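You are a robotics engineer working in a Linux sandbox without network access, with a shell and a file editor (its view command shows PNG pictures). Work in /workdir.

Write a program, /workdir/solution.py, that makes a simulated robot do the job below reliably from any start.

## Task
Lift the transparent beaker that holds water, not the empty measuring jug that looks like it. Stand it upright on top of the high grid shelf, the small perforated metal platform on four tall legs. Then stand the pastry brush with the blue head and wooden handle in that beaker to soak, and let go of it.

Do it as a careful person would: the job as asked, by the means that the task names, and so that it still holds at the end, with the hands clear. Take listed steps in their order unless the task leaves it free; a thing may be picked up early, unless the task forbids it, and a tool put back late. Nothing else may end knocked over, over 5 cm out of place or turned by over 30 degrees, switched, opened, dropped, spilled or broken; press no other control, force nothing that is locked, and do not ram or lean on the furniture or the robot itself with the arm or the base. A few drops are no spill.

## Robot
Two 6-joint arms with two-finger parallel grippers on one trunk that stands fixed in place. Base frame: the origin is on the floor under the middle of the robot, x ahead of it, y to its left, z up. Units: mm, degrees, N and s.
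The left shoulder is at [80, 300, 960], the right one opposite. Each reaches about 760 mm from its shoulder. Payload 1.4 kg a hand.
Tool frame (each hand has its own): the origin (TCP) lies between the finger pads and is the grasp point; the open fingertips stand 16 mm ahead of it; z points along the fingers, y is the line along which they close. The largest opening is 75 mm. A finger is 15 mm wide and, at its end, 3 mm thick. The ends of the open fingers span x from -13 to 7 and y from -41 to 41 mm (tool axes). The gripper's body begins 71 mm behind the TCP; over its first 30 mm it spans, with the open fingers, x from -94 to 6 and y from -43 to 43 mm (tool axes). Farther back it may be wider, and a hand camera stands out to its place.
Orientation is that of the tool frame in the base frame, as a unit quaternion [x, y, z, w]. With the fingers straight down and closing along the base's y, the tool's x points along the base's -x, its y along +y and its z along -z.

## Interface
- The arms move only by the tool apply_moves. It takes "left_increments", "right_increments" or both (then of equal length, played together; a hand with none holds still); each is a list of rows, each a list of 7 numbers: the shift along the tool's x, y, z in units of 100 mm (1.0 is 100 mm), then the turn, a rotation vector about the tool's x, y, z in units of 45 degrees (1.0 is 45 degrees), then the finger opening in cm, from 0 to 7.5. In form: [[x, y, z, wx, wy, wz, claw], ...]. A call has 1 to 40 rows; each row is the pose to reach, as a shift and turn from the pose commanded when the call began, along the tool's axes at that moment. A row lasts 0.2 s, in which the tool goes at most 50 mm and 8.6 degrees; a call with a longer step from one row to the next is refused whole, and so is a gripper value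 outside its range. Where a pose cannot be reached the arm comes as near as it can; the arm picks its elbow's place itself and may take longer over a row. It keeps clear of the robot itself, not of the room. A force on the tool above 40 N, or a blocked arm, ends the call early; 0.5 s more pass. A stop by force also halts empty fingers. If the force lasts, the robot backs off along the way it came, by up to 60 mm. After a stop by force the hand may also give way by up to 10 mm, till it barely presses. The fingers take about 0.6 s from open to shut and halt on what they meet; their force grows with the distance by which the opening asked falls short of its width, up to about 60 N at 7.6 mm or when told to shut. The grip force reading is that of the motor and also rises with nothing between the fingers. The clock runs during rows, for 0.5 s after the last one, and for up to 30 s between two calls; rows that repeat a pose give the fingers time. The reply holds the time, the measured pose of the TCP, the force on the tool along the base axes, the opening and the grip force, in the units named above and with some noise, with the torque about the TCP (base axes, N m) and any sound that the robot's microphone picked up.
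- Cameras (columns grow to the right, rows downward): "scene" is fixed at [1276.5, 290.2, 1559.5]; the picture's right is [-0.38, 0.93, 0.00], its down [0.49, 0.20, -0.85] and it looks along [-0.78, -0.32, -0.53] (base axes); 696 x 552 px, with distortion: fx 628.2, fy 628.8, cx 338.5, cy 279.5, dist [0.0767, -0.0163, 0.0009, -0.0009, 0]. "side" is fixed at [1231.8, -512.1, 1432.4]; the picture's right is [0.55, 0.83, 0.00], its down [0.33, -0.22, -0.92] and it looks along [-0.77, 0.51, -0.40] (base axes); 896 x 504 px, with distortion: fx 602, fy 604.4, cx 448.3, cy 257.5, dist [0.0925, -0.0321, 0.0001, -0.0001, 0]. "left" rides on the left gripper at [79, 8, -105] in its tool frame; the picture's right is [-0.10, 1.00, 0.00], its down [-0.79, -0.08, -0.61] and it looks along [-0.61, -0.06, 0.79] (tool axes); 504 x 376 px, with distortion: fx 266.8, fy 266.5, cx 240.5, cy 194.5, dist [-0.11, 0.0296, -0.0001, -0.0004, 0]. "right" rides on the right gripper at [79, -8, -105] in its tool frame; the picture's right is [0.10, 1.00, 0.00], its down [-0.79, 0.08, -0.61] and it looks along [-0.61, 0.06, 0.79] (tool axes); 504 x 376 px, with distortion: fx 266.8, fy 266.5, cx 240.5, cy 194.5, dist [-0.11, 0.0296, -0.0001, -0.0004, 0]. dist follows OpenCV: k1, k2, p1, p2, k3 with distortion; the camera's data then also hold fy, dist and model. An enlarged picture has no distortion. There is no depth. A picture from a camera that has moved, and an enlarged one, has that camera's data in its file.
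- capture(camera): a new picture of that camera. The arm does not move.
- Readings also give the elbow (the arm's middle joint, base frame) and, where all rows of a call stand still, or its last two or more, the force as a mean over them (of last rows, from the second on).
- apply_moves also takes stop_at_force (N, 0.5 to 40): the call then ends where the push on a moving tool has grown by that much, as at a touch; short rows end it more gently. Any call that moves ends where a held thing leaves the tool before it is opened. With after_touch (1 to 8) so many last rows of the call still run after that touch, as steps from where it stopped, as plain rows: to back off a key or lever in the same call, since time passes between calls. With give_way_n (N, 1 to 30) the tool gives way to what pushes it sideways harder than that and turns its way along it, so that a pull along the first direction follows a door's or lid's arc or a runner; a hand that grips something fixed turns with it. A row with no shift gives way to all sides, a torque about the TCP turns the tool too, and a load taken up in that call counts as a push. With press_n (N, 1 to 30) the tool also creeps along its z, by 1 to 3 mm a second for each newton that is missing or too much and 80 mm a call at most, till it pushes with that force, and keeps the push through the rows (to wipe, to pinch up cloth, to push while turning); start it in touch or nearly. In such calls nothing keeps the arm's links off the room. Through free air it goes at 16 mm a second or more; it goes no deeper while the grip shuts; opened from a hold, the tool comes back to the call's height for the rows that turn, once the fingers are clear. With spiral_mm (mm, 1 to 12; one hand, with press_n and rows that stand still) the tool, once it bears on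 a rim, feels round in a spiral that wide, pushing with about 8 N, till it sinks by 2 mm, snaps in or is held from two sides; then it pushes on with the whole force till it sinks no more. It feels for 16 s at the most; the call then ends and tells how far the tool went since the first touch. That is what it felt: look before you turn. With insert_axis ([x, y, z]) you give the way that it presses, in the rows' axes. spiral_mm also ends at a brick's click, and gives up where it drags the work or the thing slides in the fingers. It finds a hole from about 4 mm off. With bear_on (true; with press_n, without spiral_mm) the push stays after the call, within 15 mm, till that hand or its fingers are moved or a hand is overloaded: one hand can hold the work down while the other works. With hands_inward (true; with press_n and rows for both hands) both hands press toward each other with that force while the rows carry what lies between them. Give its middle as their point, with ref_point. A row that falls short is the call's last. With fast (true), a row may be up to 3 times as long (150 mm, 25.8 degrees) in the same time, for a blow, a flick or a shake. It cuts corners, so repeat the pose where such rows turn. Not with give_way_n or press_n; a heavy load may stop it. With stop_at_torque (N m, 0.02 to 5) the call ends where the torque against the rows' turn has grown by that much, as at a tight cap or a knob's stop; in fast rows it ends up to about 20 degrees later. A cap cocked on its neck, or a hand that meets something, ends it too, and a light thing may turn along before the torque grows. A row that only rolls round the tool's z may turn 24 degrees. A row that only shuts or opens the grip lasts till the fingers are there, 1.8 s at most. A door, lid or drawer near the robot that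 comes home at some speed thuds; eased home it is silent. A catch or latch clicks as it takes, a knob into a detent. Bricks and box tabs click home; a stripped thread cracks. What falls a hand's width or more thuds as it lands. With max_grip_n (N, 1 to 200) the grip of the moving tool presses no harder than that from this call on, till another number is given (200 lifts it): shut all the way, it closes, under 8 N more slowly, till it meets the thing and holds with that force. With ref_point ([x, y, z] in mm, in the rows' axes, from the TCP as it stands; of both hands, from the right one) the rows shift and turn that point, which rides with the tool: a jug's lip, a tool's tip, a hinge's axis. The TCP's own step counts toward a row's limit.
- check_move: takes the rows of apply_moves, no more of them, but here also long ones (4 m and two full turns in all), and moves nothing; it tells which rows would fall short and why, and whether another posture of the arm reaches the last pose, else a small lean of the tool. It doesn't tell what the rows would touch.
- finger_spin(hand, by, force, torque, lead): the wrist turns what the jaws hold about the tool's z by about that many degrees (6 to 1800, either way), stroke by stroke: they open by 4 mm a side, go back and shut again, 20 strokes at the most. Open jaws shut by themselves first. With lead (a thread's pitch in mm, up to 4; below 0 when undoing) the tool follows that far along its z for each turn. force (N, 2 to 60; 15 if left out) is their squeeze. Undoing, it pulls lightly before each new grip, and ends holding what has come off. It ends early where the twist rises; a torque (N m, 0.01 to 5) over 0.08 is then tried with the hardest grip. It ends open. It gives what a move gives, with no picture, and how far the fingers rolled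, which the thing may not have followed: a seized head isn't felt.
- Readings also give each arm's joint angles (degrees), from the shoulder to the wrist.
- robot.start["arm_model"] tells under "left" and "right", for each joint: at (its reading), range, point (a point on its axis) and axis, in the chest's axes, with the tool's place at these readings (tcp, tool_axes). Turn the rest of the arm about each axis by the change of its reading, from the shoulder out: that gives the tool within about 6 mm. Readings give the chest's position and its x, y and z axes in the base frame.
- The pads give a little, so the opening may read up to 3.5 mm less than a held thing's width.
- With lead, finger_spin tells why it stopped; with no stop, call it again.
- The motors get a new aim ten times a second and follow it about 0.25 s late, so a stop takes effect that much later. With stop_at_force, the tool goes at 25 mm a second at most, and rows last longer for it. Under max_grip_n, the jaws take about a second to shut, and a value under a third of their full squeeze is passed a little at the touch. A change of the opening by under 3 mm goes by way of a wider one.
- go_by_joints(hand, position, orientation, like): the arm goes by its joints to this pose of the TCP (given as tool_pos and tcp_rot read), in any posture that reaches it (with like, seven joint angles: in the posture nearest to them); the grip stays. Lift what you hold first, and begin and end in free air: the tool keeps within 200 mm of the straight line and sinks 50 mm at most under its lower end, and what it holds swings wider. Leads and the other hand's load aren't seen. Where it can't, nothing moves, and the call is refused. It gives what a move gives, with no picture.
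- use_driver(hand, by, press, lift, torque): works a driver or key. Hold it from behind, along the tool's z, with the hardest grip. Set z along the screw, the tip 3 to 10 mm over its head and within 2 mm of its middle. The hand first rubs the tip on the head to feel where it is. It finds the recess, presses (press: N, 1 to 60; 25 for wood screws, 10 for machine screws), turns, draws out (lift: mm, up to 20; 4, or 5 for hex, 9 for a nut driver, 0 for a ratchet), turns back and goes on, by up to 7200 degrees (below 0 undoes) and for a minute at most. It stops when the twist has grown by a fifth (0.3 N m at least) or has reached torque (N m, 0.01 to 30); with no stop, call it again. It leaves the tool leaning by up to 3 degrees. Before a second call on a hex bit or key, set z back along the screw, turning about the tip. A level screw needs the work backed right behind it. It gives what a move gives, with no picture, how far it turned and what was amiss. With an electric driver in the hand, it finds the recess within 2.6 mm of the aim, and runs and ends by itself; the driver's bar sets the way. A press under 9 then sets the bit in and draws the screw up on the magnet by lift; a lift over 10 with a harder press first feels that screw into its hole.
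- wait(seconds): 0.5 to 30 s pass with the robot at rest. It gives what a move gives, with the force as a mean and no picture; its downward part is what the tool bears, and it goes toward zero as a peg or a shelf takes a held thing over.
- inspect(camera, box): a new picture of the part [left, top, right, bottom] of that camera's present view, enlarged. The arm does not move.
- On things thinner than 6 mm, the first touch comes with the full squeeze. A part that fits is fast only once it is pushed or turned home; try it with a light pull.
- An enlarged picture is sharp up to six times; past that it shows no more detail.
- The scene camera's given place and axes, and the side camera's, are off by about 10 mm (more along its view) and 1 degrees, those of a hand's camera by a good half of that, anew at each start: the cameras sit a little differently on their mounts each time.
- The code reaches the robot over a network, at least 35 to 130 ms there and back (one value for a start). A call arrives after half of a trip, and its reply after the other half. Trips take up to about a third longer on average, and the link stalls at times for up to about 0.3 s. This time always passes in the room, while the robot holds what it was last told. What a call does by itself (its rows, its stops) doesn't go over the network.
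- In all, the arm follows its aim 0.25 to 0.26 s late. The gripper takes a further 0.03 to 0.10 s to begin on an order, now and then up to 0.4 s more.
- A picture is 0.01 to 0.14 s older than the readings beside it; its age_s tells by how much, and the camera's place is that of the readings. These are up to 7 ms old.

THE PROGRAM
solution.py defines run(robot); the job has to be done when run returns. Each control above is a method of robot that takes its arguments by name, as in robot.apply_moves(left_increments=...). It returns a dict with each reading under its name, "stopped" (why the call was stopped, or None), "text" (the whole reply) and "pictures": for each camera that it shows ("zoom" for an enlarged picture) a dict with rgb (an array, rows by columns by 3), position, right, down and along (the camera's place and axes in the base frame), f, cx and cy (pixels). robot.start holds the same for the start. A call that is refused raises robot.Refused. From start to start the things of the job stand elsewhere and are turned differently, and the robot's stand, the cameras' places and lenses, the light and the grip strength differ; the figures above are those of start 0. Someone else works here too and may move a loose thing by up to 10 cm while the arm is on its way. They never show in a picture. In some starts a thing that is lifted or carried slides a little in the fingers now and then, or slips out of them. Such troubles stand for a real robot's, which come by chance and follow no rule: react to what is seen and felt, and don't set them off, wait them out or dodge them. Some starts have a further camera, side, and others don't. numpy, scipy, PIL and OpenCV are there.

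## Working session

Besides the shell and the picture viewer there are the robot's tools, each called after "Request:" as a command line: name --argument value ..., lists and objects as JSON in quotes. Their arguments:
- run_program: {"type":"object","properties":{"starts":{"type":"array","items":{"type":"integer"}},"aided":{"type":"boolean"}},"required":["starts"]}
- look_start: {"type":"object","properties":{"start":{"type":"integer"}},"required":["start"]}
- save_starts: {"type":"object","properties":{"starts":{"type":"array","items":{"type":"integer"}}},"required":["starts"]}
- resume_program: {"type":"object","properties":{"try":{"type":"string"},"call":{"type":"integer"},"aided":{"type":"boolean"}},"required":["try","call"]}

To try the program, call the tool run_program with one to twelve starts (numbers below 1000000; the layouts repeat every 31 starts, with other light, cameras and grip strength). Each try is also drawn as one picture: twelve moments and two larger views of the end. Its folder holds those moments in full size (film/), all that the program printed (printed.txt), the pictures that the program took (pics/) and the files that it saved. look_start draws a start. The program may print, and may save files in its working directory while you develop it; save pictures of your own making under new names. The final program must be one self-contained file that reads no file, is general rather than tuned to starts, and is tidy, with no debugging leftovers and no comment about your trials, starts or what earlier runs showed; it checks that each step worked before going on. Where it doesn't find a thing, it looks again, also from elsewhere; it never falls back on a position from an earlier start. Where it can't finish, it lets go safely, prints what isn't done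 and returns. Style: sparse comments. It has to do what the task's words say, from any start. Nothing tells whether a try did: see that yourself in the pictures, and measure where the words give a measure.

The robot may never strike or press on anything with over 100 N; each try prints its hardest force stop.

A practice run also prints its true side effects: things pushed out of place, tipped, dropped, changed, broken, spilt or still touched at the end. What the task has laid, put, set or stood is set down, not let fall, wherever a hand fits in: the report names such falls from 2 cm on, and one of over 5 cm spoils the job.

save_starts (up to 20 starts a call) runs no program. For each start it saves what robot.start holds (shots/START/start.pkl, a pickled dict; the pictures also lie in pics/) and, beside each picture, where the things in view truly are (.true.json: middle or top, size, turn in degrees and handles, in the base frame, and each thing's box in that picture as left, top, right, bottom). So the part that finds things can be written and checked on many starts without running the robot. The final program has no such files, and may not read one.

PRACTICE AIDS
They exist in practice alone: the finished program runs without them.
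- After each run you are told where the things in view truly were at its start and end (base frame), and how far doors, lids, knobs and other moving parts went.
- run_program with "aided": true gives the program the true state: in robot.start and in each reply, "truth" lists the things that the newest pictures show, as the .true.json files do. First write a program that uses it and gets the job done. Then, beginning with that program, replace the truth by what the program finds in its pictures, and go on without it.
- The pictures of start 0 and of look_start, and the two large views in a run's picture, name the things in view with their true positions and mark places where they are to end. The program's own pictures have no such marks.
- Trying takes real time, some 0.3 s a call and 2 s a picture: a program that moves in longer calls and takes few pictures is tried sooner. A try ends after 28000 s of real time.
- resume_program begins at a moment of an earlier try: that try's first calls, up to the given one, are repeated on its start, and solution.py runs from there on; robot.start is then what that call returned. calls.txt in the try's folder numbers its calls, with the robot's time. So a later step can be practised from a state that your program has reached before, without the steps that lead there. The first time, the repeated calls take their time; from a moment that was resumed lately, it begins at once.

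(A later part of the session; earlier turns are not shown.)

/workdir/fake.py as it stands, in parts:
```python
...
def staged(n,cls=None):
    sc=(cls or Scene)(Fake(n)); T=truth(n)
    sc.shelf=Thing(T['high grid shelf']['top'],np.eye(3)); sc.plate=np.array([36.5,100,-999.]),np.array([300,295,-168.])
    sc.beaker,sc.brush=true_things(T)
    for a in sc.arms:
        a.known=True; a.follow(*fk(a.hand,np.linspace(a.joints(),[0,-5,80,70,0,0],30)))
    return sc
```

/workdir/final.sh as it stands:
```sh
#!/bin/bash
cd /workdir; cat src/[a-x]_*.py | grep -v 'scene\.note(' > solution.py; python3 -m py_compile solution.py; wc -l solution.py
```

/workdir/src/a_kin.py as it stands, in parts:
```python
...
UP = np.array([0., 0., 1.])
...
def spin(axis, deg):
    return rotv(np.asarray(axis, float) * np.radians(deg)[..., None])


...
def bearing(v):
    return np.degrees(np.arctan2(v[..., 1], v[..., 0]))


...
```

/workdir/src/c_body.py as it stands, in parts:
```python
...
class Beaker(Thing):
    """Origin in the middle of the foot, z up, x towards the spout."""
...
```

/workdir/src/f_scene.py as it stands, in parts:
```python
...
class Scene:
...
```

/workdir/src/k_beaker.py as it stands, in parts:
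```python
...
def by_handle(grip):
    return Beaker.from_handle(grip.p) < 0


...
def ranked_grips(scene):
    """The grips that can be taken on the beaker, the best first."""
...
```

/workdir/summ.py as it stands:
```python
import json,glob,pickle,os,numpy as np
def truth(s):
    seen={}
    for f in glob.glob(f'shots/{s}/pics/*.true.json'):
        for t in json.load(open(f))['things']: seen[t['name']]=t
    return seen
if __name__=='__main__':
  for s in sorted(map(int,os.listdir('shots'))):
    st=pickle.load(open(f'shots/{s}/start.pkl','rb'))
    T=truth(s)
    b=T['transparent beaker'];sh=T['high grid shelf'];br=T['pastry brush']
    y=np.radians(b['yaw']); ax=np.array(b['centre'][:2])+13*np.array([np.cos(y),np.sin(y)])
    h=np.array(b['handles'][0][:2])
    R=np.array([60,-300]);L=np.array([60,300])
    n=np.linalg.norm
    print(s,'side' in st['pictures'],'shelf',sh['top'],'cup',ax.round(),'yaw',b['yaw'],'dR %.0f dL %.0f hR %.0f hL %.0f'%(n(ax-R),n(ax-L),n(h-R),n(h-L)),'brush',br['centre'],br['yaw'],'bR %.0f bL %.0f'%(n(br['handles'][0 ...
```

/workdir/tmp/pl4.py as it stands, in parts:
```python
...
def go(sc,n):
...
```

```bash
cd /workdir && cat src/m_brush.py src/n_soak.py; cat tmp/pl4.py
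```

```text
# ---------------------------------------------------------------- grips on the brush, and poses for it

BRUSH_OPENING = 36.
NEAR_END = 150.  # a grip beyond this place on the handle stays above the beaker's rim
LEAN = 27.
WAIST = 122.  # the handle is narrowest here, so a pinch does not squeeze it along
SNUG = 25.  # the grip force for the brush


def brush_grips(places, pitches, leans, twists=(0,), lying=False):
    """Grips in the brush's frame; one with a twist turns the lying brush into line as the fingers shut."""
    place, way, pitch, lean, twist = combos(places, [0, 180], pitches, leans, twists)
    R, spot = spin([1., 0, 0], lean) @ tool_rot(way, pitch), np.outer(place, [1, 0, 0])
    if lying:
        corner = np.c_[np.clip(.7 * (90 - pitch) - 1, -8, 6), 0 * pitch, 0 * pitch + 16]
        p = spot + np.outer(np.abs(lean) / 7 - Brush.THICK / 2, UP) - apply(R, corner)
    else:
        p = spot - R @ [-3, 0, 5]
    turn = spin(UP, twist)
    return SimpleNamespace(p=p, R=R, at=spot + apply(turn, p - spot), turned=turn @ R, place=place, pitch=pitch,
                           lean=lean, twist=twist, opening=np.interp(np.abs(twist), [0, 58], [40, 75]))


def in_hand(p, R):
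    """The brush in the frame of a tool that has this pose in the brush's own frame."""
    return Brush(np.zeros(3), np.eye(3)).seen_from(p, R)


def tool_for(held, p, R):
    """The tool's poses that give the held thing these poses."""
    R = R @ held.R.T
    return p - R @ held.p, R


def best_dip(scene, arm, held):
    """The pose, head down and leaning in the beaker, to which this hold can best bring the brush."""
    side, twist = combos(np.arange(0, 360, 15), np.arange(0, 360, 15))
    R = spin(UP, side) @ spin([0., 1, 0], LEAN - 90) @ spin([1., 0, 0], twist)
    low = np.abs(R[:, 2, 1]) * Brush.WIDE / 2 + np.abs(R[:, 2, 2]) * Brush.THICK / 2
    p = scene.beaker.p - 14 * heading(side) + np.outer(low + 6, UP)
    at, turn = tool_for(held, p, R)
    ease = np.zeros(len(p))
    for step in (0, 120 * UP, 50 * UP, -75 * turn[..., 2]):
        ok = ease > -np.inf
        ease[ok] = np.minimum(ease[ok], comfort(scene, arm, (at + step)[ok], turn[ok], BRUSH_OPENING, but=scene.brush))
    q = arm.solve(at + 120 * UP, turn)[0]
    ease -= np.maximum(50 - q[:, 2], 0) / 40 + np.abs(q[:, 4:]).sum(1) / 400
    k = ease.argmax()
    return Brush(p[k], R[k]), ease[k]


def hands_apart(giver, held, taker, p, R):
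    """The gap between the two hands for grips of the taker, given in the brush's frame, while each comes or goes."""
    def cloud(arm, p, R):
        tool = tool_balls(arm.hand, BRUSH_OPENING)
        tool = np.r_[tool, tool - [0, 0, 28, 0], tool - [0, 0, 56, 0]]
        return p[..., None, :] + tool[:, :3] @ inverse(R), tool[:, 3]

    (theirs, r0), (ours, r1) = cloud(giver, -held.p @ held.R, held.R.T), cloud(taker, p, R)
    gap = (cdist(ours.reshape(-1, 3), theirs) - r0).min(1).reshape(len(p), -1) - r1
    return np.minimum(gap.min(1), (Brush.distance(ours) - r1)[:, FINGERS:TOOL_BALLS].min(1))


def takers_grips(scene, arm):
    """Grips in free air with their merit: near the end to dip the brush, or in the middle to pass it back."""
    grips = brush_grips([85, 168, 182], np.arange(50, 126, 15), np.arange(0, 360, 90))
    ends = grips.place > NEAR_END
    ease = np.repeat([best_dip(scene, arm, in_hand(grips.p[k], grips.R[k]))[1] if ends[k] else -6
                      for k in range(0, len(ends), 4)], 4)
    grips.dips = ease[ends].max() > -np.inf
    grips.merit = ease - np.abs(grips.pitch - 90) / 100 - (grips.lean % 180 > 0) / 4 - (grips.place > 175) / 5
    return grips


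def plan_handover(scene, giver, held, grips, over):
    """The taker's grip and a pose of the brush, about over that point, where the two hands can meet."""
    taker = giver.other
    merit = grips.merit + np.interp(hands_apart(giver, held, taker, grips.p, grips.R), [8, 9, 25], [-1e3, -1, 0])
    q = scene.rng.uniform([-45, -25, 48, -70, -68, -95], [45, 70, 125, 70, 68, 95], (40000, 6))
    q[:, 0] += bearing(over - BASE[taker.hand])
    p, R = fk(taker.hand, q)
    ok = (length((p - over)[:, :2]) < 260) & (p[:, 2] > over[2] + 70) & (p[:, 2] < over[2] + 380)
    q, p, R, best = q[ok], p[ok], R[ok], None
    for k in np.argsort(-merit)[:10]:
        if merit[k] < -100 or best and merit[k] < best.score:
            break
        turn = R @ grips.R[k].T
        tip = p - turn @ grips.p[k]
        pose, middle = tool_for(held, tip, turn), tip + turn @ [100, 0, 0]
        (own, free), ready = giver.solve(*pose), taker.solve(p - 55 * R[..., 2], R)
        free = np.min([free, ready[1], giver.solve(pose[0] - 55 * pose[1][..., 2], pose[1])[1], own[:, 2] - 35], 0)
        score = merit[k] + np.minimum(free - 14, 0) / 12 - length(middle - over - 170 * UP) / 200
        score -= np.maximum(scene.shelf.p[0] - 30 - middle[:, 0], 0) / 80  # stay well over the table
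        some = [j for j in np.argsort(np.where(free > 3, -score, np.inf))[:60] if free[j] > 3]
        for j in some:
            if best and score[j] < best.score:
                break
            postures = np.array([q[j], ready[0][j]])
            (ours, r0), (theirs, r1) = balls(giver.hand, own[j], 20.), balls(taker.hand, postures, 20.)
            apart = cdist(ours, theirs.reshape(-1, 3)).reshape(len(r0), 2, -1).min(1) - r0[:, None] - r1
            apart[:TOOL_BALLS, :TOOL_BALLS] = np.inf
            room = min(scene.gaps(giver, own[j], 20., held, scene.brush, True).min(), apart.min() - ELBOW_ROOM,
                       scene.gaps(taker, postures, BRUSH_OPENING, None, scene.brush, True).min())
            if room > 30:
                best = SimpleNamespace(score=score[j], p=grips.p[k], R=grips.R[k], brush=Brush(tip[j], turn[j]))
    return best


def lift_step(arm, p, height):
    return height * (UP + .3 * heading(bearing(BASE[arm.hand] - p)))


def ranked_picks(scene):
    """The grips that can be taken on the lying brush, the best first."""
    brush, picks, places = scene.brush, [], [75, 90, 105, WAIST, 160, 180]
    for twist in range(-60, 61, 15):
        grips = brush_grips(places, np.r_[42:60:3, 60:121:10], np.arange(-18, 19, 6), [twist], lying=True)
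        merit = -(grips.lean * grips.opening / 260) ** 2 - (twist / 26) ** 2 - np.maximum(55 - grips.pitch, 0) / 12
        merit -= np.abs(grips.place - WAIST) / 80 + np.maximum(WAIST - grips.place, 0) / 40
        p, R, opening = brush.at(grips.at), brush.R @ grips.turned, grips.opening[0]
        spot = np.outer(grips.place, [1, 0, 0])[:, None]
        swept = brush.at(spot + (Brush.BALLS[:, :3] - spot) @ spin(UP, twist).T)
        has_room = (scene.from_fixtures(swept).min(1) > 3) | (twist == 0)
        for arm in scene.arms:
            q, free = arm.solve(p, R)
            free = np.min([free] + [arm.solve(p + lift_step(arm, brush.p, up), R)[1] + 2 for up in (35, 60)], 0)
            ok = np.flatnonzero((free > 0) & has_room)
            P, radii = balls(arm.hand, q[ok], opening)
            gap = np.minimum(scene.gaps(arm, q[ok], opening, None, brush, True), brush.away(P) - radii + 3)
            gap[:, TOOL_BALLS:] -= 16
            palm = gap[:, FINGERS:].min(1)
            score = merit[ok] + np.minimum(palm - 14, 0) / 8 + np.minimum(free[ok] - 12, 0) / 7
            fits = (palm > 4) & (gap[:, :FINGERS].min(1) > -8)
            grips.score = np.zeros(len(p))
            grips.score[ok] = score
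            picks += rows(grips, ok[fits], arm=arm)
    return sorted(picks, key=lambda pick: -pick.score)


def plan_pick(scene):
    """The best grip from which the brush can get into the beaker, directly or by way of the other hand."""
    picks, takes = ranked_picks(scene), {arm: takers_grips(scene, arm) for arm in scene.arms}
    ends = [pick for pick in picks if pick.place > NEAR_END and takes[pick.arm].dips][:60]
    direct = [(pick.score + best_dip(scene, pick.arm, in_hand(pick.p, pick.R))[1], pick) for pick in ends]
    score, best = max([(-np.inf, None)] + direct, key=lambda entry: entry[0])
    for dips in (True, False) if score < -3.5 else ():
        useful = [pick for pick in picks if takes[pick.arm.other].dips == dips == (pick.place < NEAR_END)]
        useful.sort(key=lambda pick: -pick.score - 1.5 * takes[pick.arm.other].merit.max())
        for pick in useful[:8]:
            grips, over = takes[pick.arm.other], scene.brush.at(Brush.MIDDLE)
            if pick.score - 2 > score and plan_handover(scene, pick.arm, in_hand(pick.p, pick.R), grips, over):
                return pick
    return best


def plan_laying(scene, arm, near):
    """A pose of the hand that lays the brush on the table near that point, as flat as its hold allows."""
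    turn, tilt, flip, x, y = combos(np.arange(0, 360, 15), [0, 12, 25, 40], [0, 90, 180, 270], [0, 40], [-70, 0, 70])
    R = spin(UP, turn) @ spin([0., 1, 0], -tilt) @ spin([1., 0, 0], flip)
    body, p = Brush.BALLS[:, :3] @ inverse(R), near + np.c_[x, y, 0 * x] - R @ Brush.MIDDLE
    p[:, 2] = scene.table() + 7 - body[..., 2].min(1)
    ease = np.where(scene.from_fixtures(p[:, None] + body).min(1) > 6, -tilt / 10 - np.hypot(x, y) / 100, -np.inf)
    p, R = tool_for(arm.held, p, R)
    steps = 12 * UP, 60 * UP, 12 * UP - 50 * R[..., 2]
    ease += np.min([comfort(scene, arm, p + step, R, BRUSH_OPENING) for step in steps], 0) - 4 * np.abs(R[:, 2, 1])
    if ease.max() == -np.inf:
        raise Trouble('there is no place to lay the brush down')
    return p[ease.argmax()], R[ease.argmax()]


# ---------------------------------------------------------------- moving the brush

def find_brush(scene):
    def search(views):
        return search_brush(views, spots[np.abs(scene.from_fixtures(spots)) < 6])

    scene.brush, spots = None, ground(scene, 4, shelf=True)
    scene.brush = find(scene, search, brush_match, scene.brush_spot, steep=(35, 85))
    if scene.brush is None:
        raise Trouble('the brush was not found')
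    scene.brush_spot = scene.brush.at(Brush.MIDDLE)


def sight_brush(scene, arm, brush, shift, turn, pivot):
    """The brush as the camera of the hand that goes for it sees it."""
    view = scene.look(arm)

    def rate(p, R):
        return brush_match(view, p, R, 1.5)

    seen = refine(rate, brush, shift, turn, pivot, brush.R)
    scene.note('sightb', [view], brush, seen)
    if seen.rated(rate) < .3:
        raise Trouble('the brush is no longer where it was seen')
    return seen


def draw_back(arm, way):
    arm.grip(max(arm.claw, BRUSH_OPENING))
    p, R = arm.pose()
    arm.line(p + way, R, .3)


def pick_up(scene, pick):
    arm = pick.arm

    def pose(height):
        return scene.brush.at(pick.at) + lift_step(arm, scene.brush.p, height), scene.brush.R @ pick.turned

    def check():
        scene.brush = sight_brush(scene, arm, scene.brush, [1.5, 3, 1], [0, 0, 1.5], [pick.place, 0, 0])

    scene.park(arm.other)
    arm.grip(pick.opening)
    above = pose(60)
    scene.travel(arm, arm.solve(*above)[0])
    try:
        check()
        arm.line(*pose(14), .4)
        arm.settle(*pose(14), 1.5)
        check()
        p, R = pose(0)
        arm.settle(p + 12 * UP, R)
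        arm.line(p - 11 * UP, R, .12)
        scene.note('down')
        arm.grip(0., SNUG)
        scene.note('shut')
        if not 5 < arm.opening < Brush.width(pick.place) + 5:
            raise Trouble('the fingers did not get the brush')
        arm.held, scene.brush = in_hand(pick.p, pick.R), None
    except Trouble:
        arm.grip(pick.opening)
        raise
    finally:
        arm.line(*above, .3)


def watch(scene, arm, count=1, also=np.zeros((0, 3))):
    """Lets the other hand's camera tell how the brush sits in this hand, from so many good views."""
    brush, views = arm.held.carried(*arm.pose()), []
    for _ in range(count + 2):
        view = scene.view_from(arm.other, np.r_[brush.at(Brush.MARKS), also], (220, 420), (5, 70), views)
        if view is None or arm.opening < EMPTY:
            break
        views.append(view)
        seen = search_held(views, arm.held.carried(*arm.pose()), *arm.pose())
        scene.note('sightb', views, brush, seen)
        evidence = ratings(brush_match, views, seen)
        if (evidence > .7).sum() >= count:
            arm.held = seen.seen_from(*arm.pose())
            return views
        if evidence.max() > .5:
            brush = seen
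    raise Trouble('the brush was not seen well in the hand')


def hand_over(scene, giver):
    taker = giver.other
    watch(scene, giver)
    plan = plan_handover(scene, giver, giver.held, takers_grips(scene, taker), scene.brush_spot)
    if plan is None:
        raise Trouble('the hands cannot meet')
    scene.note('handover', plan)

    def pose(back):
        brush = giver.held.carried(*giver.pose())
        return brush.at(plan.p - back * plan.R[:, 2]), brush.R @ plan.R

    def check():
        seen = sight_brush(scene, taker, giver.held.carried(*giver.pose()), [1.5, 4, 4], [0, 2, 2], plan.p)
        giver.held = seen.seen_from(*giver.pose())
        if hands_apart(giver, giver.held, taker, plan.p[None], plan.R[None])[0] < 2:
            raise Trouble('the brush has slid, and the hands would touch')

    scene.park(taker)
    scene.travel(giver, giver.solve(*tool_for(giver.held, plan.brush.p, plan.brush.R))[0])
    taker.grip(BRUSH_OPENING)
    scene.travel(taker, taker.solve(*pose(55))[0])
    check()
    leaver = taker
    try:
        taker.line(*pose(20), .3)
        taker.settle(*pose(20), 2.)
        check()
        taker.line(*pose(0), .2)
        taker.settle(*pose(0), 1.5)
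        taker.grip(0., SNUG)
        scene.note('taken')
        if not 4 < taker.opening < 30:
            raise Trouble('the other hand did not get the brush')
        leaver, taker.held, giver.held = giver, in_hand(plan.p, plan.R), None
    finally:
        draw_back(leaver, -55 * leaver.pose()[1][:, 2])


def can_dip(scene, arm):
    return (-arm.held.p @ arm.held.R)[0] > NEAR_END - 10 and best_dip(scene, arm, arm.held)[1] > -np.inf


def confirm_beaker(scene, views):
    """Whether the beaker still stands about where it was seen; if not, it is looked for again."""
    def rate(p, R):
        return sum(beaker_match(view, p, R) for view in views)

    beaker = refine(rate, scene.beaker, [4, 4, 2], [0, 0, 2])
    scene.note('confirm', ratings(beaker_match, views, beaker), beaker)
    if ratings(beaker_match, views, beaker).max() < .4:
        find_beaker(scene, beaker.p)
        return False
    scene.beaker = beaker
    return True


def dip(scene, arm):
    """Lowers the brush head first to the beaker's bottom and lets it lean on the rim."""
    other, goal, tip = arm.other, best_dip(scene, arm, arm.held)[0], scene.beaker.p
    p, R = tool_for(arm.held, goal.p, goal.R)
    scene.park(other)
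    scene.travel(arm, arm.solve(p + 120 * UP, R)[0])
    if not confirm_beaker(scene, watch(scene, arm, 2, scene.beaker.at(Beaker.MARKS))):
        raise Trouble('the beaker was no longer where it had been seen')
    goal.p += scene.beaker.p - tip
    p, R = tool_for(arm.held, goal.p, goal.R)
    if comfort(scene, arm, p + np.outer([0, 50, 120], UP), np.array([R] * 3), BRUSH_OPENING).min() == -np.inf:
        raise Trouble('the brush has slid too far for this posture')
    scene.park(other)
    for height in (120, 30):
        arm.line(p + height * UP, R, .3)
        arm.settle(p + height * UP, R, 2.)
    arm.line(p - 3 * UP, R, .15)
    scene.note('dipped', goal)
    arm.held, scene.brush = None, goal
    draw_back(arm, -75 * R[:, 2])


def soaks(scene):
    """Whether the brush is seen to stand in the beaker, with its head at the bottom."""
    targets, views = np.r_[scene.beaker.at(Beaker.MARKS), scene.beaker.at(ring(70, 190, np.arange(0, 360, 90)))], []
    scene.brush = scene.brush or Brush(scene.beaker.p, spin([0., 1, 0], -90))
    for arm in scene.arms * 2:
        view = scene.view_from(arm, targets, (240, 420), (10, 60), views)
        views += [view] if view else []
        if view and len(views) > 1:
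            brush = search_standing(views, scene.beaker)
            scene.note('final', views, scene.brush, brush)
            tip = brush.p - scene.beaker.p
            if np.sort(ratings(brush_match, views, brush))[-2] > .45 and length(tip[:2]) < 50 and tip[2] < 22:
                scene.brush = brush
                return confirm_beaker(scene, views) or on_shelf(scene)
    return False


def lay_down(scene, arm):
    p, R = plan_laying(scene, arm, scene.brush_spot)
    scene.park(arm.other)
    scene.travel(arm, arm.solve(p + 60 * UP, R)[0])
    arm.line(p - 2 * UP, R, .2)
    arm.held = None
    draw_back(arm, 12 * UP - 50 * R[:, 2])


def soak_brush(scene):
    failures, dipped = 0, False
    for turn in range(16):
        for arm in scene.arms:
            arm.held = arm.held if arm.opening >= EMPTY else None
        arm = next((arm for arm in scene.arms if arm.held), None)
        if arm is None:
            if not on_shelf(scene):
                shelve_beaker(scene)
            if dipped and soaks(scene):
                return
            if turn >= 12:
                break
            find_brush(scene)
            scene.note('foundb')
            pick, failures, dipped = plan_pick(scene), 0, False
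            if pick is None:
                raise Trouble('the brush is out of reach')
            scene.note('pick', pick)
        try:
            if arm is None:
                pick_up(scene, pick)
            elif failures >= 3 or turn >= 14 or not on_shelf(scene):
                lay_down(scene, arm)
            elif can_dip(scene, arm):
                dipped = True
                dip(scene, arm)
            else:
                hand_over(scene, arm)
        except Trouble as trouble:
            print(trouble)
            failures += 1
    raise Trouble('the brush could not be stood in the beaker')
import sys; sys.path.insert(0,'.')
from fake import *
import fake
Scene.note=lambda *a:None
def go(sc,n):
    out=f'{n:2d} {sc.beaker.p[:2].round()} {round(bearing(sc.beaker.R[:,0])):4d} '
    for k in range(6):
        try: plan=plan_move(sc,k)
        except Trouble as e: out+=f' !!{e}'; break
        grip,stand,lift=plan.grip,plan.stand,plan.lift; arm=grip.arm; q=arm.solve(sc.beaker.at(grip.p),sc.beaker.R@grip.R)[0]
        kind=('H%+d'%round(bearing(grip.R[:,2]))) if by_handle(grip) else 'rim'
        out+=f" | {'SHELF' if lift==HIGH else 'shift'} {arm.hand[0]} {kind} p{round(np.degrees(np.arcsin(-grip.R[2,2])))} s{grip.score:.1f} q3={q[2]:.0f}"
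        if lift!=HIGH: out+=f" d{(stand.p-sc.beaker.p)[:2].round()} t{wrap(bearing(stand.R[:,0])-bearing(sc.beaker.R[:,0])):.0f}"
        else: out+=f" S{plan.score:.1f}"
        try: beaker_way(sc,grip,stand,lift)
        except Trouble as e: out+=' NOWAY'
        sc.beaker=stand
        if lift==HIGH: break
    print(out,flush=True)
if __name__=='__main__':
  for n in map(int,sys.argv[1:]) if sys.argv[1:] else range(31):
    sc=staged(n); sc.brush=None; go(sc,n)
```

View /workdir/tmp/m2.png

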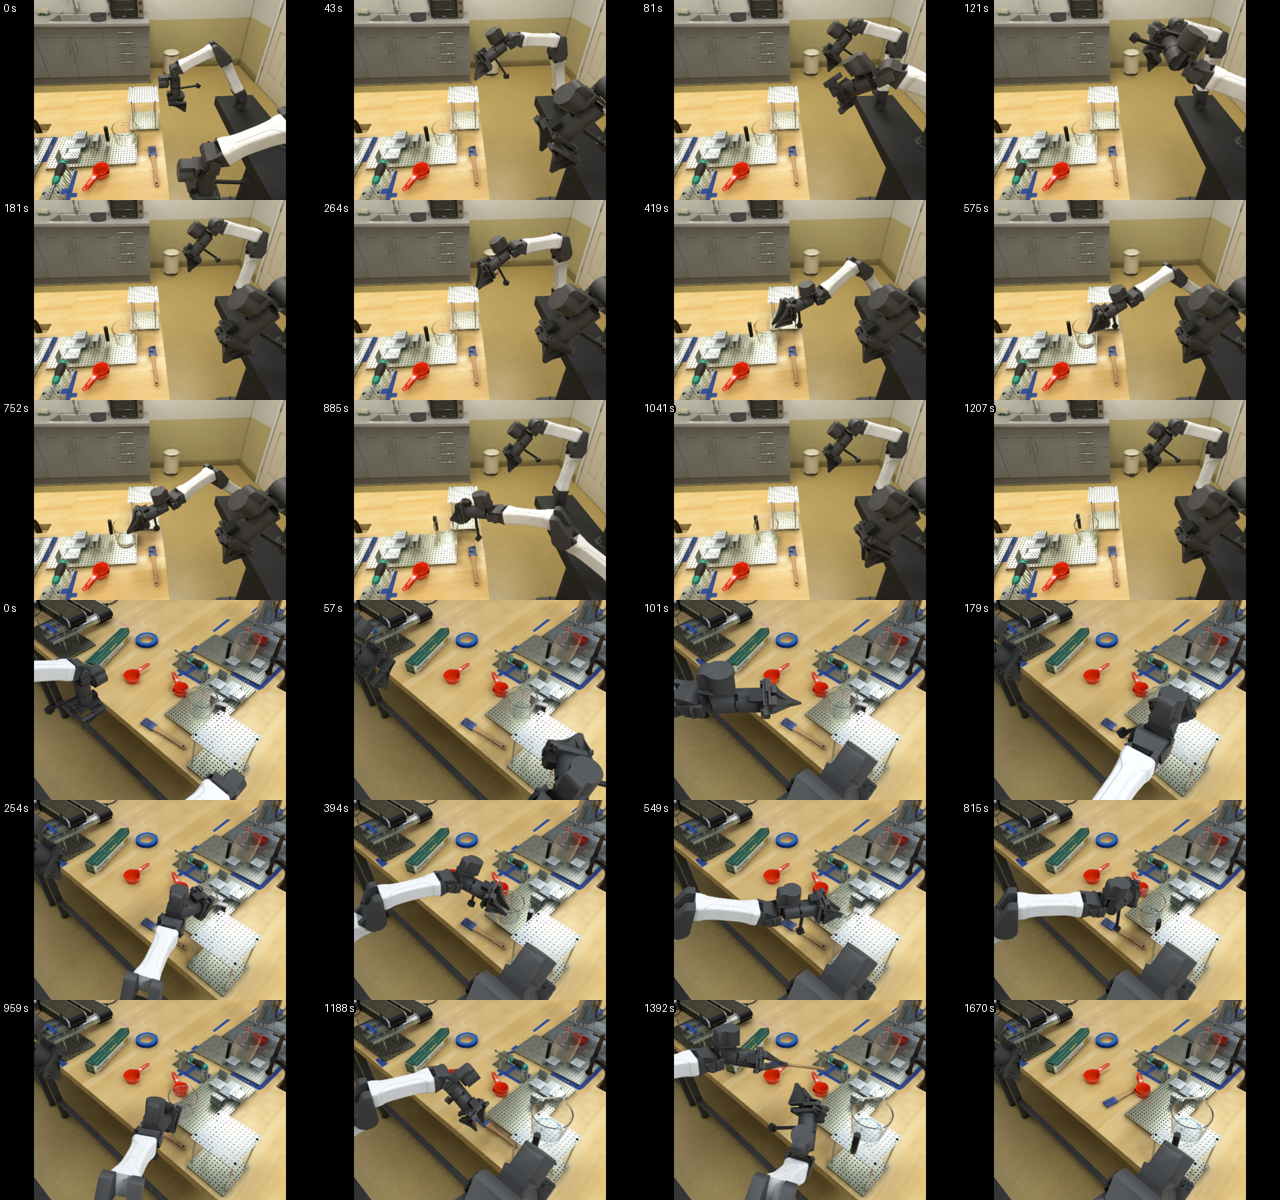

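```bash
cd /workdir && ls runs/056_start316/pics | tr '\n' ' '; python -c "
from PIL import Image
import glob
d='runs/056_start316/'
fs=[d+'film/07_454s.png',d+'film/08_640s.png']+[f for f in sorted(glob.glob(d+'pics/*_right.png')) if 170<int(f.split('/')[-1][:3])<300]
print(fs)
W=Image.new('RGB',(1512,1128))
for k,f in enumerate(fs[:9]):
    im=Image.open(f).convert('RGB'); im.thumbnail((504,376)); W.paste(im,(k%3*504,k//3*376))
W.save('tmp/m.png')
"; sed -n '150,192p' runs/056_start316/calls.txt | grep -v check_move | tr '\n' ';'; cat runs/056_start318/printed.txt; cat runs/056_start340/printed.txt; cat runs/056_start328/printed.txt
```

```text
000_left.json 000_left.png 000_right.json 000_right.png 000_scene.json 000_scene.png 000_side.json 000_side.png 012_right.json 012_right.png 023_right.json 023_right.png 036_right.json 036_right.png 054_left.json 054_left.png 064_left.json 064_left.png 082_left.json 082_left.png 097_right.json 097_right.png 111_left.json 111_left.png 119_left.json 119_left.png 128_left.json 128_left.png 142_left.json 142_left.png 170_right.json 170_right.png 188_left.json 188_left.png 200_right.json 200_right.png 209_right.json 209_right.png 228_right.json 228_right.png 267_right.json 267_right.png 320_right.json 320_right.png 331_left.json 331_left.png 342_right.json 342_right.png 357_left.json 357_left.png 369_right.json 369_right.png 380_left.json 380_left.png 392_right.json 392_right.png 401_left.json 401_left.png 407_right.json 407_right.png 416_left.json 416_left.png 428_right.json 428_right.png 441_left.json 441_left.png 449_left.json 449_left.png 455_left.json 455_left.png 466_right.json 466_right.png 476_left.json 476_left.png 487_right.json 487_right.png 497_left.json 497_left.png 503_right.json 503_right.png 509_left.json 509_left.png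 ['runs/056_start316/film/07_454s.png', 'runs/056_start316/film/08_640s.png', 'runs/056_start316/pics/200_right.png', 'runs/056_start316/pics/209_right.png', 'runs/056_start316/pics/228_right.png', 'runs/056_start316/pics/267_right.png']
151 326.4 s apply_moves;152 328.5 s apply_moves;153 329.6 s wait;154 329.6 s capture;156 335.7 s apply_moves;158 341.1 s apply_moves;159 343.3 s apply_moves;161 351.2 s apply_moves;163 355.3 s apply_moves;164 356.3 s wait;165 356.4 s capture;167 364.3 s apply_moves;169 367.3 s apply_moves;171 368.9 s apply_moves;172 370.9 s wait;173 371.0 s capture;174 373.2 s apply_moves;176 374.8 s apply_moves;178 376.4 s apply_moves;180 378.1 s apply_moves;182 379.7 s apply_moves;184 381.3 s apply_moves;185 383.4 s apply_moves;187 389.5 s apply_moves;189 391.9 s apply_moves;190 393.9 s wait;191 394.0 s capture;Not done: standing the beaker on the shelf and standing the brush in the beaker, because the beaker is out of reach.
the left arm was stopped: stopped in row 12 (left hand): the held thing left the tool; the commanded pose is now the measured one
Not done: standing the beaker on the shelf and standing the brush in the beaker, because the beaker of water was not found.
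the brush is no longer where it was seen
the right arm was stopped: stopped in row 1 (left hand): the held thing left the tool; the commanded pose is now the measured one
the fingers did not get the brush
Not done: standing the brush in the beaker, because the brush is out of reach.
```

View /workdir/tmp/m.png

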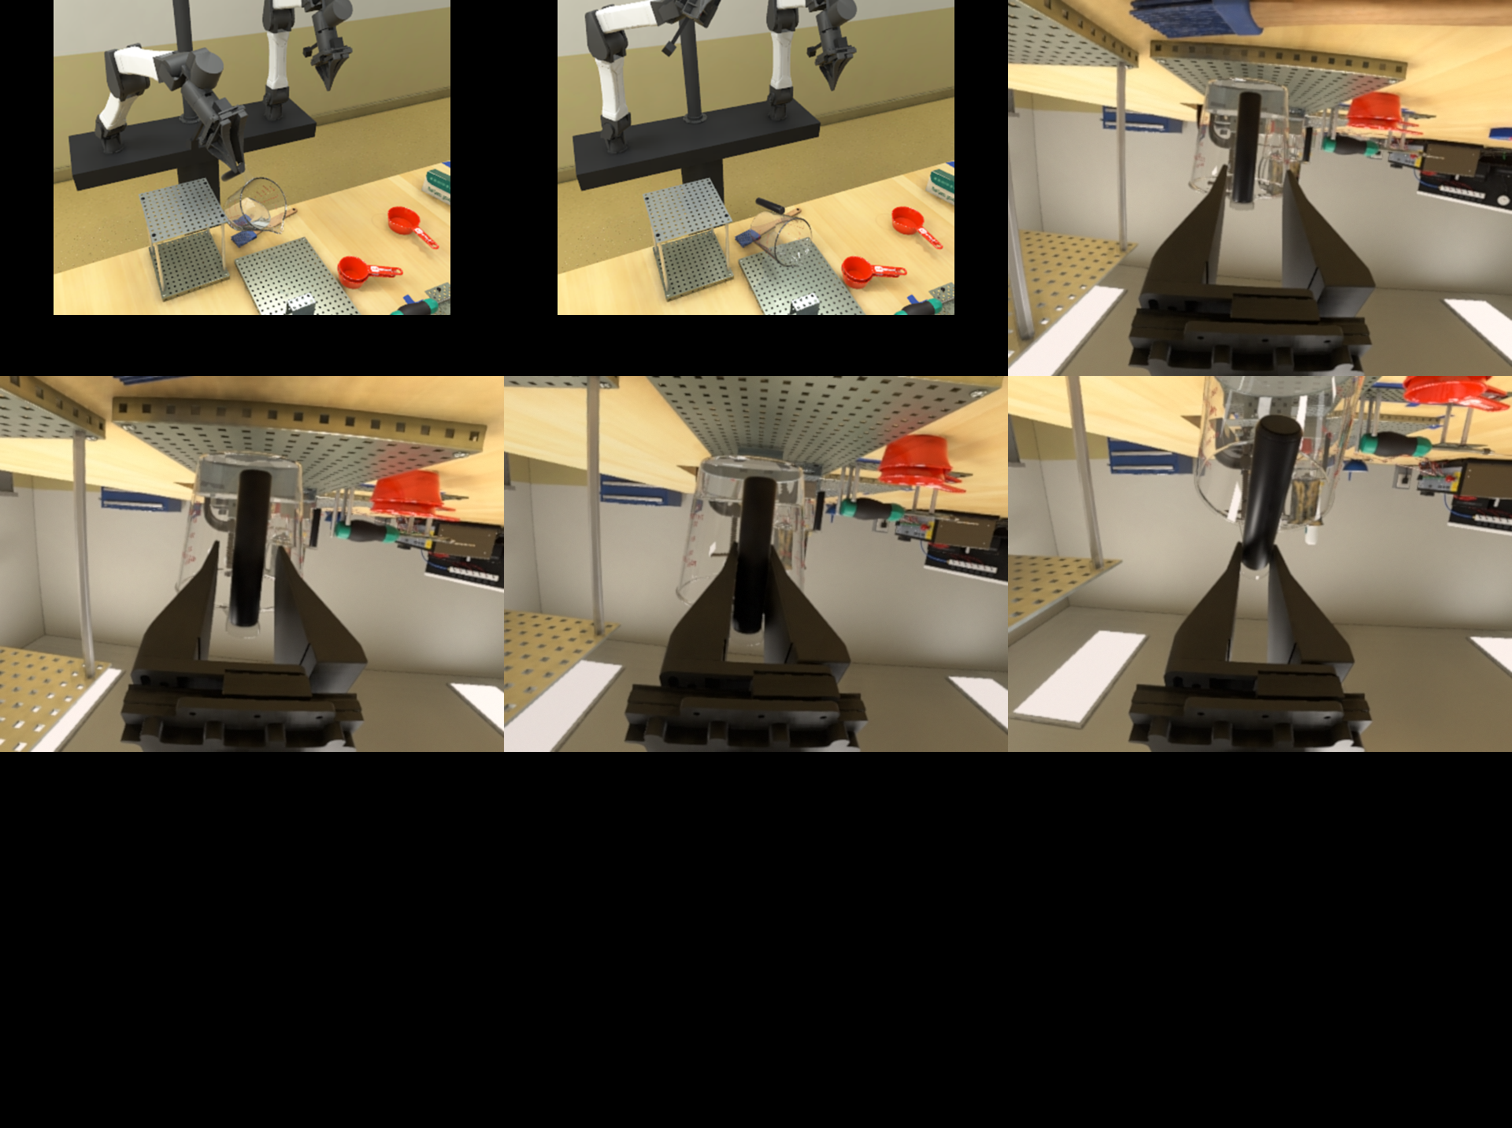

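```bash
cd /workdir && cat > solution.py <<'E'
def run(robot):
    print(robot.start['text'][:600])
    for c in ('right','scene'):
        robot.capture(camera=c)
E
grep -n "def search_hanging" -A42 src/g_match.py; grep -n "def hanging_match" -A16 src/g_match.py; grep -n "class Beaker" -A48 src/c_body.py
```

```text
170:def search_hanging(views, beaker, p, R, round_grip):
171-    """The beaker in a hand that has this pose; it may have slid down and, about a round grip, swung and turned."""
172-    def rate(p, R, blur=1.5):
173-        return sum(hanging_match(view, p, R, blur) for view in views)
174-
175-    angles = (np.arange(-12, 49, 3), np.arange(-42, 43, 3)) if round_grip else ([0], [0])
176-    swing, turn, slide = combos(*angles, np.arange(0, 21, 5))
177-    sinking = R[:, 1] * np.sign(np.cross(UP, beaker.at(Beaker.MIDDLE) - p) @ R[:, 1])
178-    turned = spin(sinking, swing) @ spin(beaker.R[:, 2], turn)
179-    feet, turned = p + apply(turned, beaker.p - p - np.outer(slide, beaker.R[:, 2])), turned @ beaker.R
180-    odds = -np.abs(swing) / 250 - np.abs(turn) / 400 - slide / 200
181-    likeliest = [odds.argmax()] + distinct(np.c_[swing, turn, slide], rate(feet, turned, 3.5) + odds, 9, 7)
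182-    found = [refine(rate, Beaker(feet[k], turned[k]), [4, 4, 5], [3.5, 3.5, 4], (p - beaker.p) @ beaker.R)
183-             for k in likeliest]
184-    return found[np.argmax([beaker.rated(rate) for beaker in found] + odds[likeliest])]
185-
186-
187-def best_brush(views, p, R, odds, shift, turn, pivot=Brush.MIDDLE, axes=np.eye(3)):
188-    """Refines the likeliest of these poses and returns the best."""
189-    def rate(p, R, blur=2.):
190-        return sum(brush_match(view, p, R, blur) for view in views)
191-
192-    likeliest = distinct(np.c_[p, p + Brush.LONG * R[..., 0]], rate(p, R, 3.5) + odds, 20, 4)
193-    found = [refine(rate, Brush(p[k], R[k]), shift, turn, pivot, R[k] @ axes) for k in likeliest]
194-    return found[np.argmax([brush.rated(rate) for brush in found] + (odds + 0 * p[:, 0])[likeliest])]
195-
196-
197-def search_brush(views, spots):
198-    """The likeliest brush that lies with its head on one of these points."""
199-    spots, votes = spots + Brush.THICK / 2 * UP, np.zeros(len(spots))
200-    for view in views:
201-        uv = view.project(spots[:, None, None] + np.array([ring(r, 0, np.arange(0, 360, 45)) for r in (13, 42)]))
202-        inner, outer = (np.clip(sample(view.blue, uv) / .1, 0, 1) * sample(view.free, uv)).mean(2).T
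203-        votes += np.maximum(inner - outer, 0) * np.minimum(450 / length(spots - view.p), 1)
204-    R = np.tile(spin(UP, np.arange(0, 360, 3)), (30, 1, 1))
205-    p = np.repeat(spots[distinct(spots, votes, 10, 30)], 120, 0) - Brush.HEAD / 2 * R[..., 0]
206-    return best_brush(views, p, R, 0, [5, 3, 2], [0, 2, 2])
207-
208-
209-def search_held(views, brush, p, R):
210-    """The brush in a hand that has this pose; between the pads it may have slid and turned."""
211-    turn, slide = combos(np.arange(-60, 61, 3), np.arange(-40, 41, 5))
212-    turned = spin(R[:, 1], turn)
79:def hanging_match(view, p, R, blur=1.5):
80-    """The same for a lifted beaker, whose foot shows too."""
81-    score, seen = circle_match(view, p, R, 41.5, 1.5)
82-    return beaker_match(view, p, R, blur) + .6 * (score - .25 * seen)
83-
84-
85-def shows_water(views, beaker):
86-    """Whether a level line stands out in the lower part of the beaker."""
87-    p, R = beaker.p[None], beaker.R[None]
88-    score, seen = np.transpose([sum(circle_match(view, p, R, Beaker.wall(z) - 2, z)[:, 0] for view in views)
89-                                for z in range(10, 68, 2)])
90-    score = score / (seen + .2)
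91-    return (score[3:-3] - (score[:-6] + score[6:]) / 2).max() > .08
92-
93-
94-def brush_match(view, p, R, blur=2.):
95-    """Evidence for brushes so placed, from the outlines of the blue head and the reddish handle."""
77:class Beaker(Thing):
78-    """Origin in the middle of the foot, z up, x towards the spout."""
79-    HEIGHT, FOOT, RIM, HANDLE, ROD = 110., 43., 55., 86.5, 8.5
80-    KG, MIDDLE = .35, (-5., 0., 35.)
81-    MARKS = np.r_[ring(60, 110, np.arange(0, 360, 60)), [[0, 0, 0], [-90, 0, 20], [-90, 0, 110]]]
82-    BALLS = np.r_[np.c_[ring(33, 11, np.arange(0, 360, 30)), np.full(12, 11)],
83-                  np.c_[ring(43, 96, np.arange(0, 360, 30)), np.full(12, 14)],
84-                  [[0, 0, 55, 49], [62, 0, 101, 10], [-86.5, 0, 27, 9], [-86.5, 0, 60, 9], [-86.5, 0, 99, 11]]]
85-
86-    @classmethod
87-    def wall(cls, height):
88-        return cls.FOOT + (cls.RIM - cls.FOOT) * np.clip(height / cls.HEIGHT, 0, 1)
89-
90-    @classmethod
91-    def from_wall(cls, P):
92-        over = np.maximum(P[..., 2] - cls.HEIGHT + 2, 0)
93-        return np.hypot(length(P[..., :2]) - cls.wall(P[..., 2]), over) - 2
94-
95-    @classmethod
96-    def from_bridge(cls, P):
97-        return np.minimum(from_box(P, [-98, -10.5, 104], [-55, 10.5, 109]), from_rod(P, [-55, 0, 94], [-74, 0, 104], 5))
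98-
99-    @classmethod
100-    def from_spout(cls, P):
101-        return from_rod(P, [44, 0, 92], [62, 0, 102], 10)
102-
103-    @classmethod
104-    def from_handle(cls, P):
105-        return from_rod(P, [-cls.HANDLE, 0, 24], [-cls.HANDLE, 0, 100], cls.ROD)
106-
107-    @classmethod
108-    def distance(cls, P):
109-        return np.min([cls.from_wall(P), cls.from_bridge(P), cls.from_spout(P), cls.from_handle(P)], 0)
110-
111-
112-class Brush(Thing):
113-    """Origin at the bristles' tip, x along the handle, z out of the flat side."""
114-    LONG, HEAD, WIDE, THICK = 206., 58., 35., 11.
115-    KG, MIDDLE = .03, (80., 0., 0.)
116-    MARKS = np.array([[0, -20, 0], [0, 20, 0], [58, -20, 0], [58, 20, 0], [110, 0, 0], [160, 0, 0], [210, 0, 0]], float)
117-    BALLS = np.array([[x, y, 0, 6] for x in (6, 29, 52) for y in (-12, 12)]
118-                     + [[x, 0, 0, 7] for x in range(70, 200, 16)], float)
119-
120-    @classmethod
121-    def width(cls, x):
122-        return np.interp(x, [58, 85, 120, 160, 195], [25, 20, 16, 16, 17.5])
123-
124-    @classmethod
125-    def distance(cls, P):
```

Request:
resume_program --try "runs/056_start316" --call 203

```text
start 316: the program ran to its end; ended at 423 s after 2 calls; force stops 0; side effects: beaker is still touched; picture: runs/057_start316/film.png
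truly, at the start (base frame, mm): transparent beaker middle [752.0, -14.0, 928.0], turned -26.0 degrees; high grid shelf top [631.0, -202.0, 1041.0], turned 0.0 degrees; pastry brush middle [590.0, 22.0, 866.0], turned -76.0 degrees; beaker top [764.0, -20.0, 877.0], turned -26.0 degrees; measuring cup middle [757.0, 346.0, 877.0], turned 0.0 degrees; measuring cup middle [821.0, 158.0, 875.0], turned 63.0 degrees; measuring cup middle [828.0, 163.0, 882.0], turned 63.0 degrees
truly, at the end (base frame, mm): transparent beaker middle [598.0, -199.0, 1116.0], turned 15.0 degrees; high grid shelf top [631.0, -202.0, 1041.0], turned 0.0 degrees; pastry brush middle [590.0, 22.0, 866.0], turned -76.0 degrees; beaker top [580.0, -201.0, 1066.0], turned 15.0 degrees; measuring cup middle [757.0, 346.0, 877.0], turned 0.0 degrees
truly, parts that move: wax paper box lid turns from 0 (shut) to 130 (open) degrees: 18.6 at the start, 18.6 to 18.6 on the way, 18.6 at the end
time: 423.1
left_tool_pos: [381.0, 303.3, 1130.5]
left_tcp_rot: [-0.015, 0.945, -0.011, 0.326]
left_force: [0.6, 0.0, -0.1]
left_moment: [-0.01, -0.01, -0.03]
left_opening: 0.1
left_grasp_force: 34.7
left_joint angles: [-1.5, -6.9, 0.0, 81.0, 67.9, 88.5, 0.9]
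left_elbow: [47.2, 300.0, 1222.2]
right_tool_pos: [555.3, -214.7, 1187.0]
right_tcp_rot: [-0.069, 0.821, 0.065, 0.563]
right_force: [-1.4, 1.2, -2.0]
right_moment: [0.08, 0.01, 0.03]
right_opening: 17.2
right_grasp_force: 50.2
right_joint angles: [8.9, 8.7, 0.0, 73.4, 28.9, 87.7, 0.9]
right_elbow: [117.0, -290.8, 1221.8]
right joints allo
```

```bash
cd /workdir && ./final.sh; ls -t runs | head -2
```

```text
1921 solution.py
057_start316
056_start316
```

```bash
cd /workdir && cat runs/057_start316/printed.txt | tail -3; python -c "
from PIL import Image
import glob
fs=sorted(glob.glob('runs/057_start316/pics/*.png')); print(fs[-4:])
fs=[f for f in fs if 'right' in f or 'scene' in f][-2:]
W=Image.new('RGB',(1200,552))
x=0
for f in fs:
    im=Image.open(f).convert('RGB'); W.paste(im,(x,0)); x+=im.width
W.save('tmp/m.png')
"; cat > tmp/p318.py <<'E'
import sys; sys.path.insert(0,'.'); sys.path.insert(0,'tmp')
from fake import *
from pl4 import go
Scene.note=lambda *a:None
for x,y,t in [(712,-47,123),(715,-45,120),(708,-50,126),(720,-40,130)]:
    sc=staged(8); sc.brush=None
    print(sc.beaker.p, bearing(sc.beaker.R[:,0]), sc.shelf.p)
    sc.beaker=Beaker(np.array([x,y,sc.beaker.p[2]]),spin(UP,t))
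    g=ranked_grips(sc); print(len(g),[(a.arm.hand,by_handle(a),round(a.score,1)) for a in g[:4]])
    go(sc,8)
go(staged(8),8)
E
python tmp/p318.py
```

```text
right_joint angles: [8.9, 8.7, 0.0, 73.4, 28.9, 87.7, 0.9]
right_elbow: [117.0, -290.8, 1221.8]
right joints allo
['runs/057_start316/pics/243_right.png', 'runs/057_start316/pics/244_scene.png']
[720.1 -23.4 873. ] 173.0 [ 631. -202. 1041.]
301 [('left', np.False_, np.float64(3.6)), ('left', np.False_, np.float64(3.5)), ('left', np.False_, np.float64(3.5)), ('left', np.False_, np.float64(3.5))]
 8 [712. -47.]  123  | SHELF r rim p17 s3.0 q3=34 S3.0
[720.1 -23.4 873. ] 173.0 [ 631. -202. 1041.]
276 [('left', np.False_, np.float64(3.5)), ('left', np.False_, np.float64(3.5)), ('left', np.False_, np.float64(3.4)), ('left', np.False_, np.float64(3.4))]
 8 [715. -45.]  120  | shift l rim p10 s-0.3 q3=28 d[ 0. 45.] t-45 | shift l rim p15 s3.0 q3=38 d[ 0. 30.] t-45 | SHELF r H-7 p25 s9.2 q3=74 S9.2
[720.1 -23.4 873. ] 173.0 [ 631. -202. 1041.]
329 [('right', np.False_, np.float64(4.3)), ('right', np.False_, np.float64(3.9)), ('left', np.False_, np.float64(3.8)), ('left', np.False_, np.float64(3.7))]
 8 [708. -50.]  126  | SHELF r rim p20 s4.3 q3=33 S4.3
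[720.1 -23.4 873. ] 173.0 [ 631. -202. 1041.]
293 [('right', np.False_, np.float64(3.6)), ('right', np.False_, np.float64(3.5)), ('right', np.False_, np.float64(3.5)), ('left', np.False_, np.float64(3.3))]
 8 [720. -40.]  130  | shift l rim p15 s2.9 q3=31 d[-12.   0.] t-15 | shift l rim p15 s2.7 q3=32 d[ 0. 45.] t-45 | shift l rim p20 s4.3 q3=33 d[ 0. 30.] t-45 | SHELF r H+0 p25 s9.7 q3=76 S9.7
 8 [720. -23.]  173  | shift l rim p15 s3.5 q3=37 d[-12.   0.] t-30 | shift l rim p17 s4.1 q3=35 d[0. 0.] t-30 | shift l rim p15 s3.5 q3=38 d[ 0. 30.] t-45 | shift l rim p20 s4.5 q3=38 d[ 0. 45.] t-45 | SHELF r H+0 p20 s9.9 q3=79 S9.9
```

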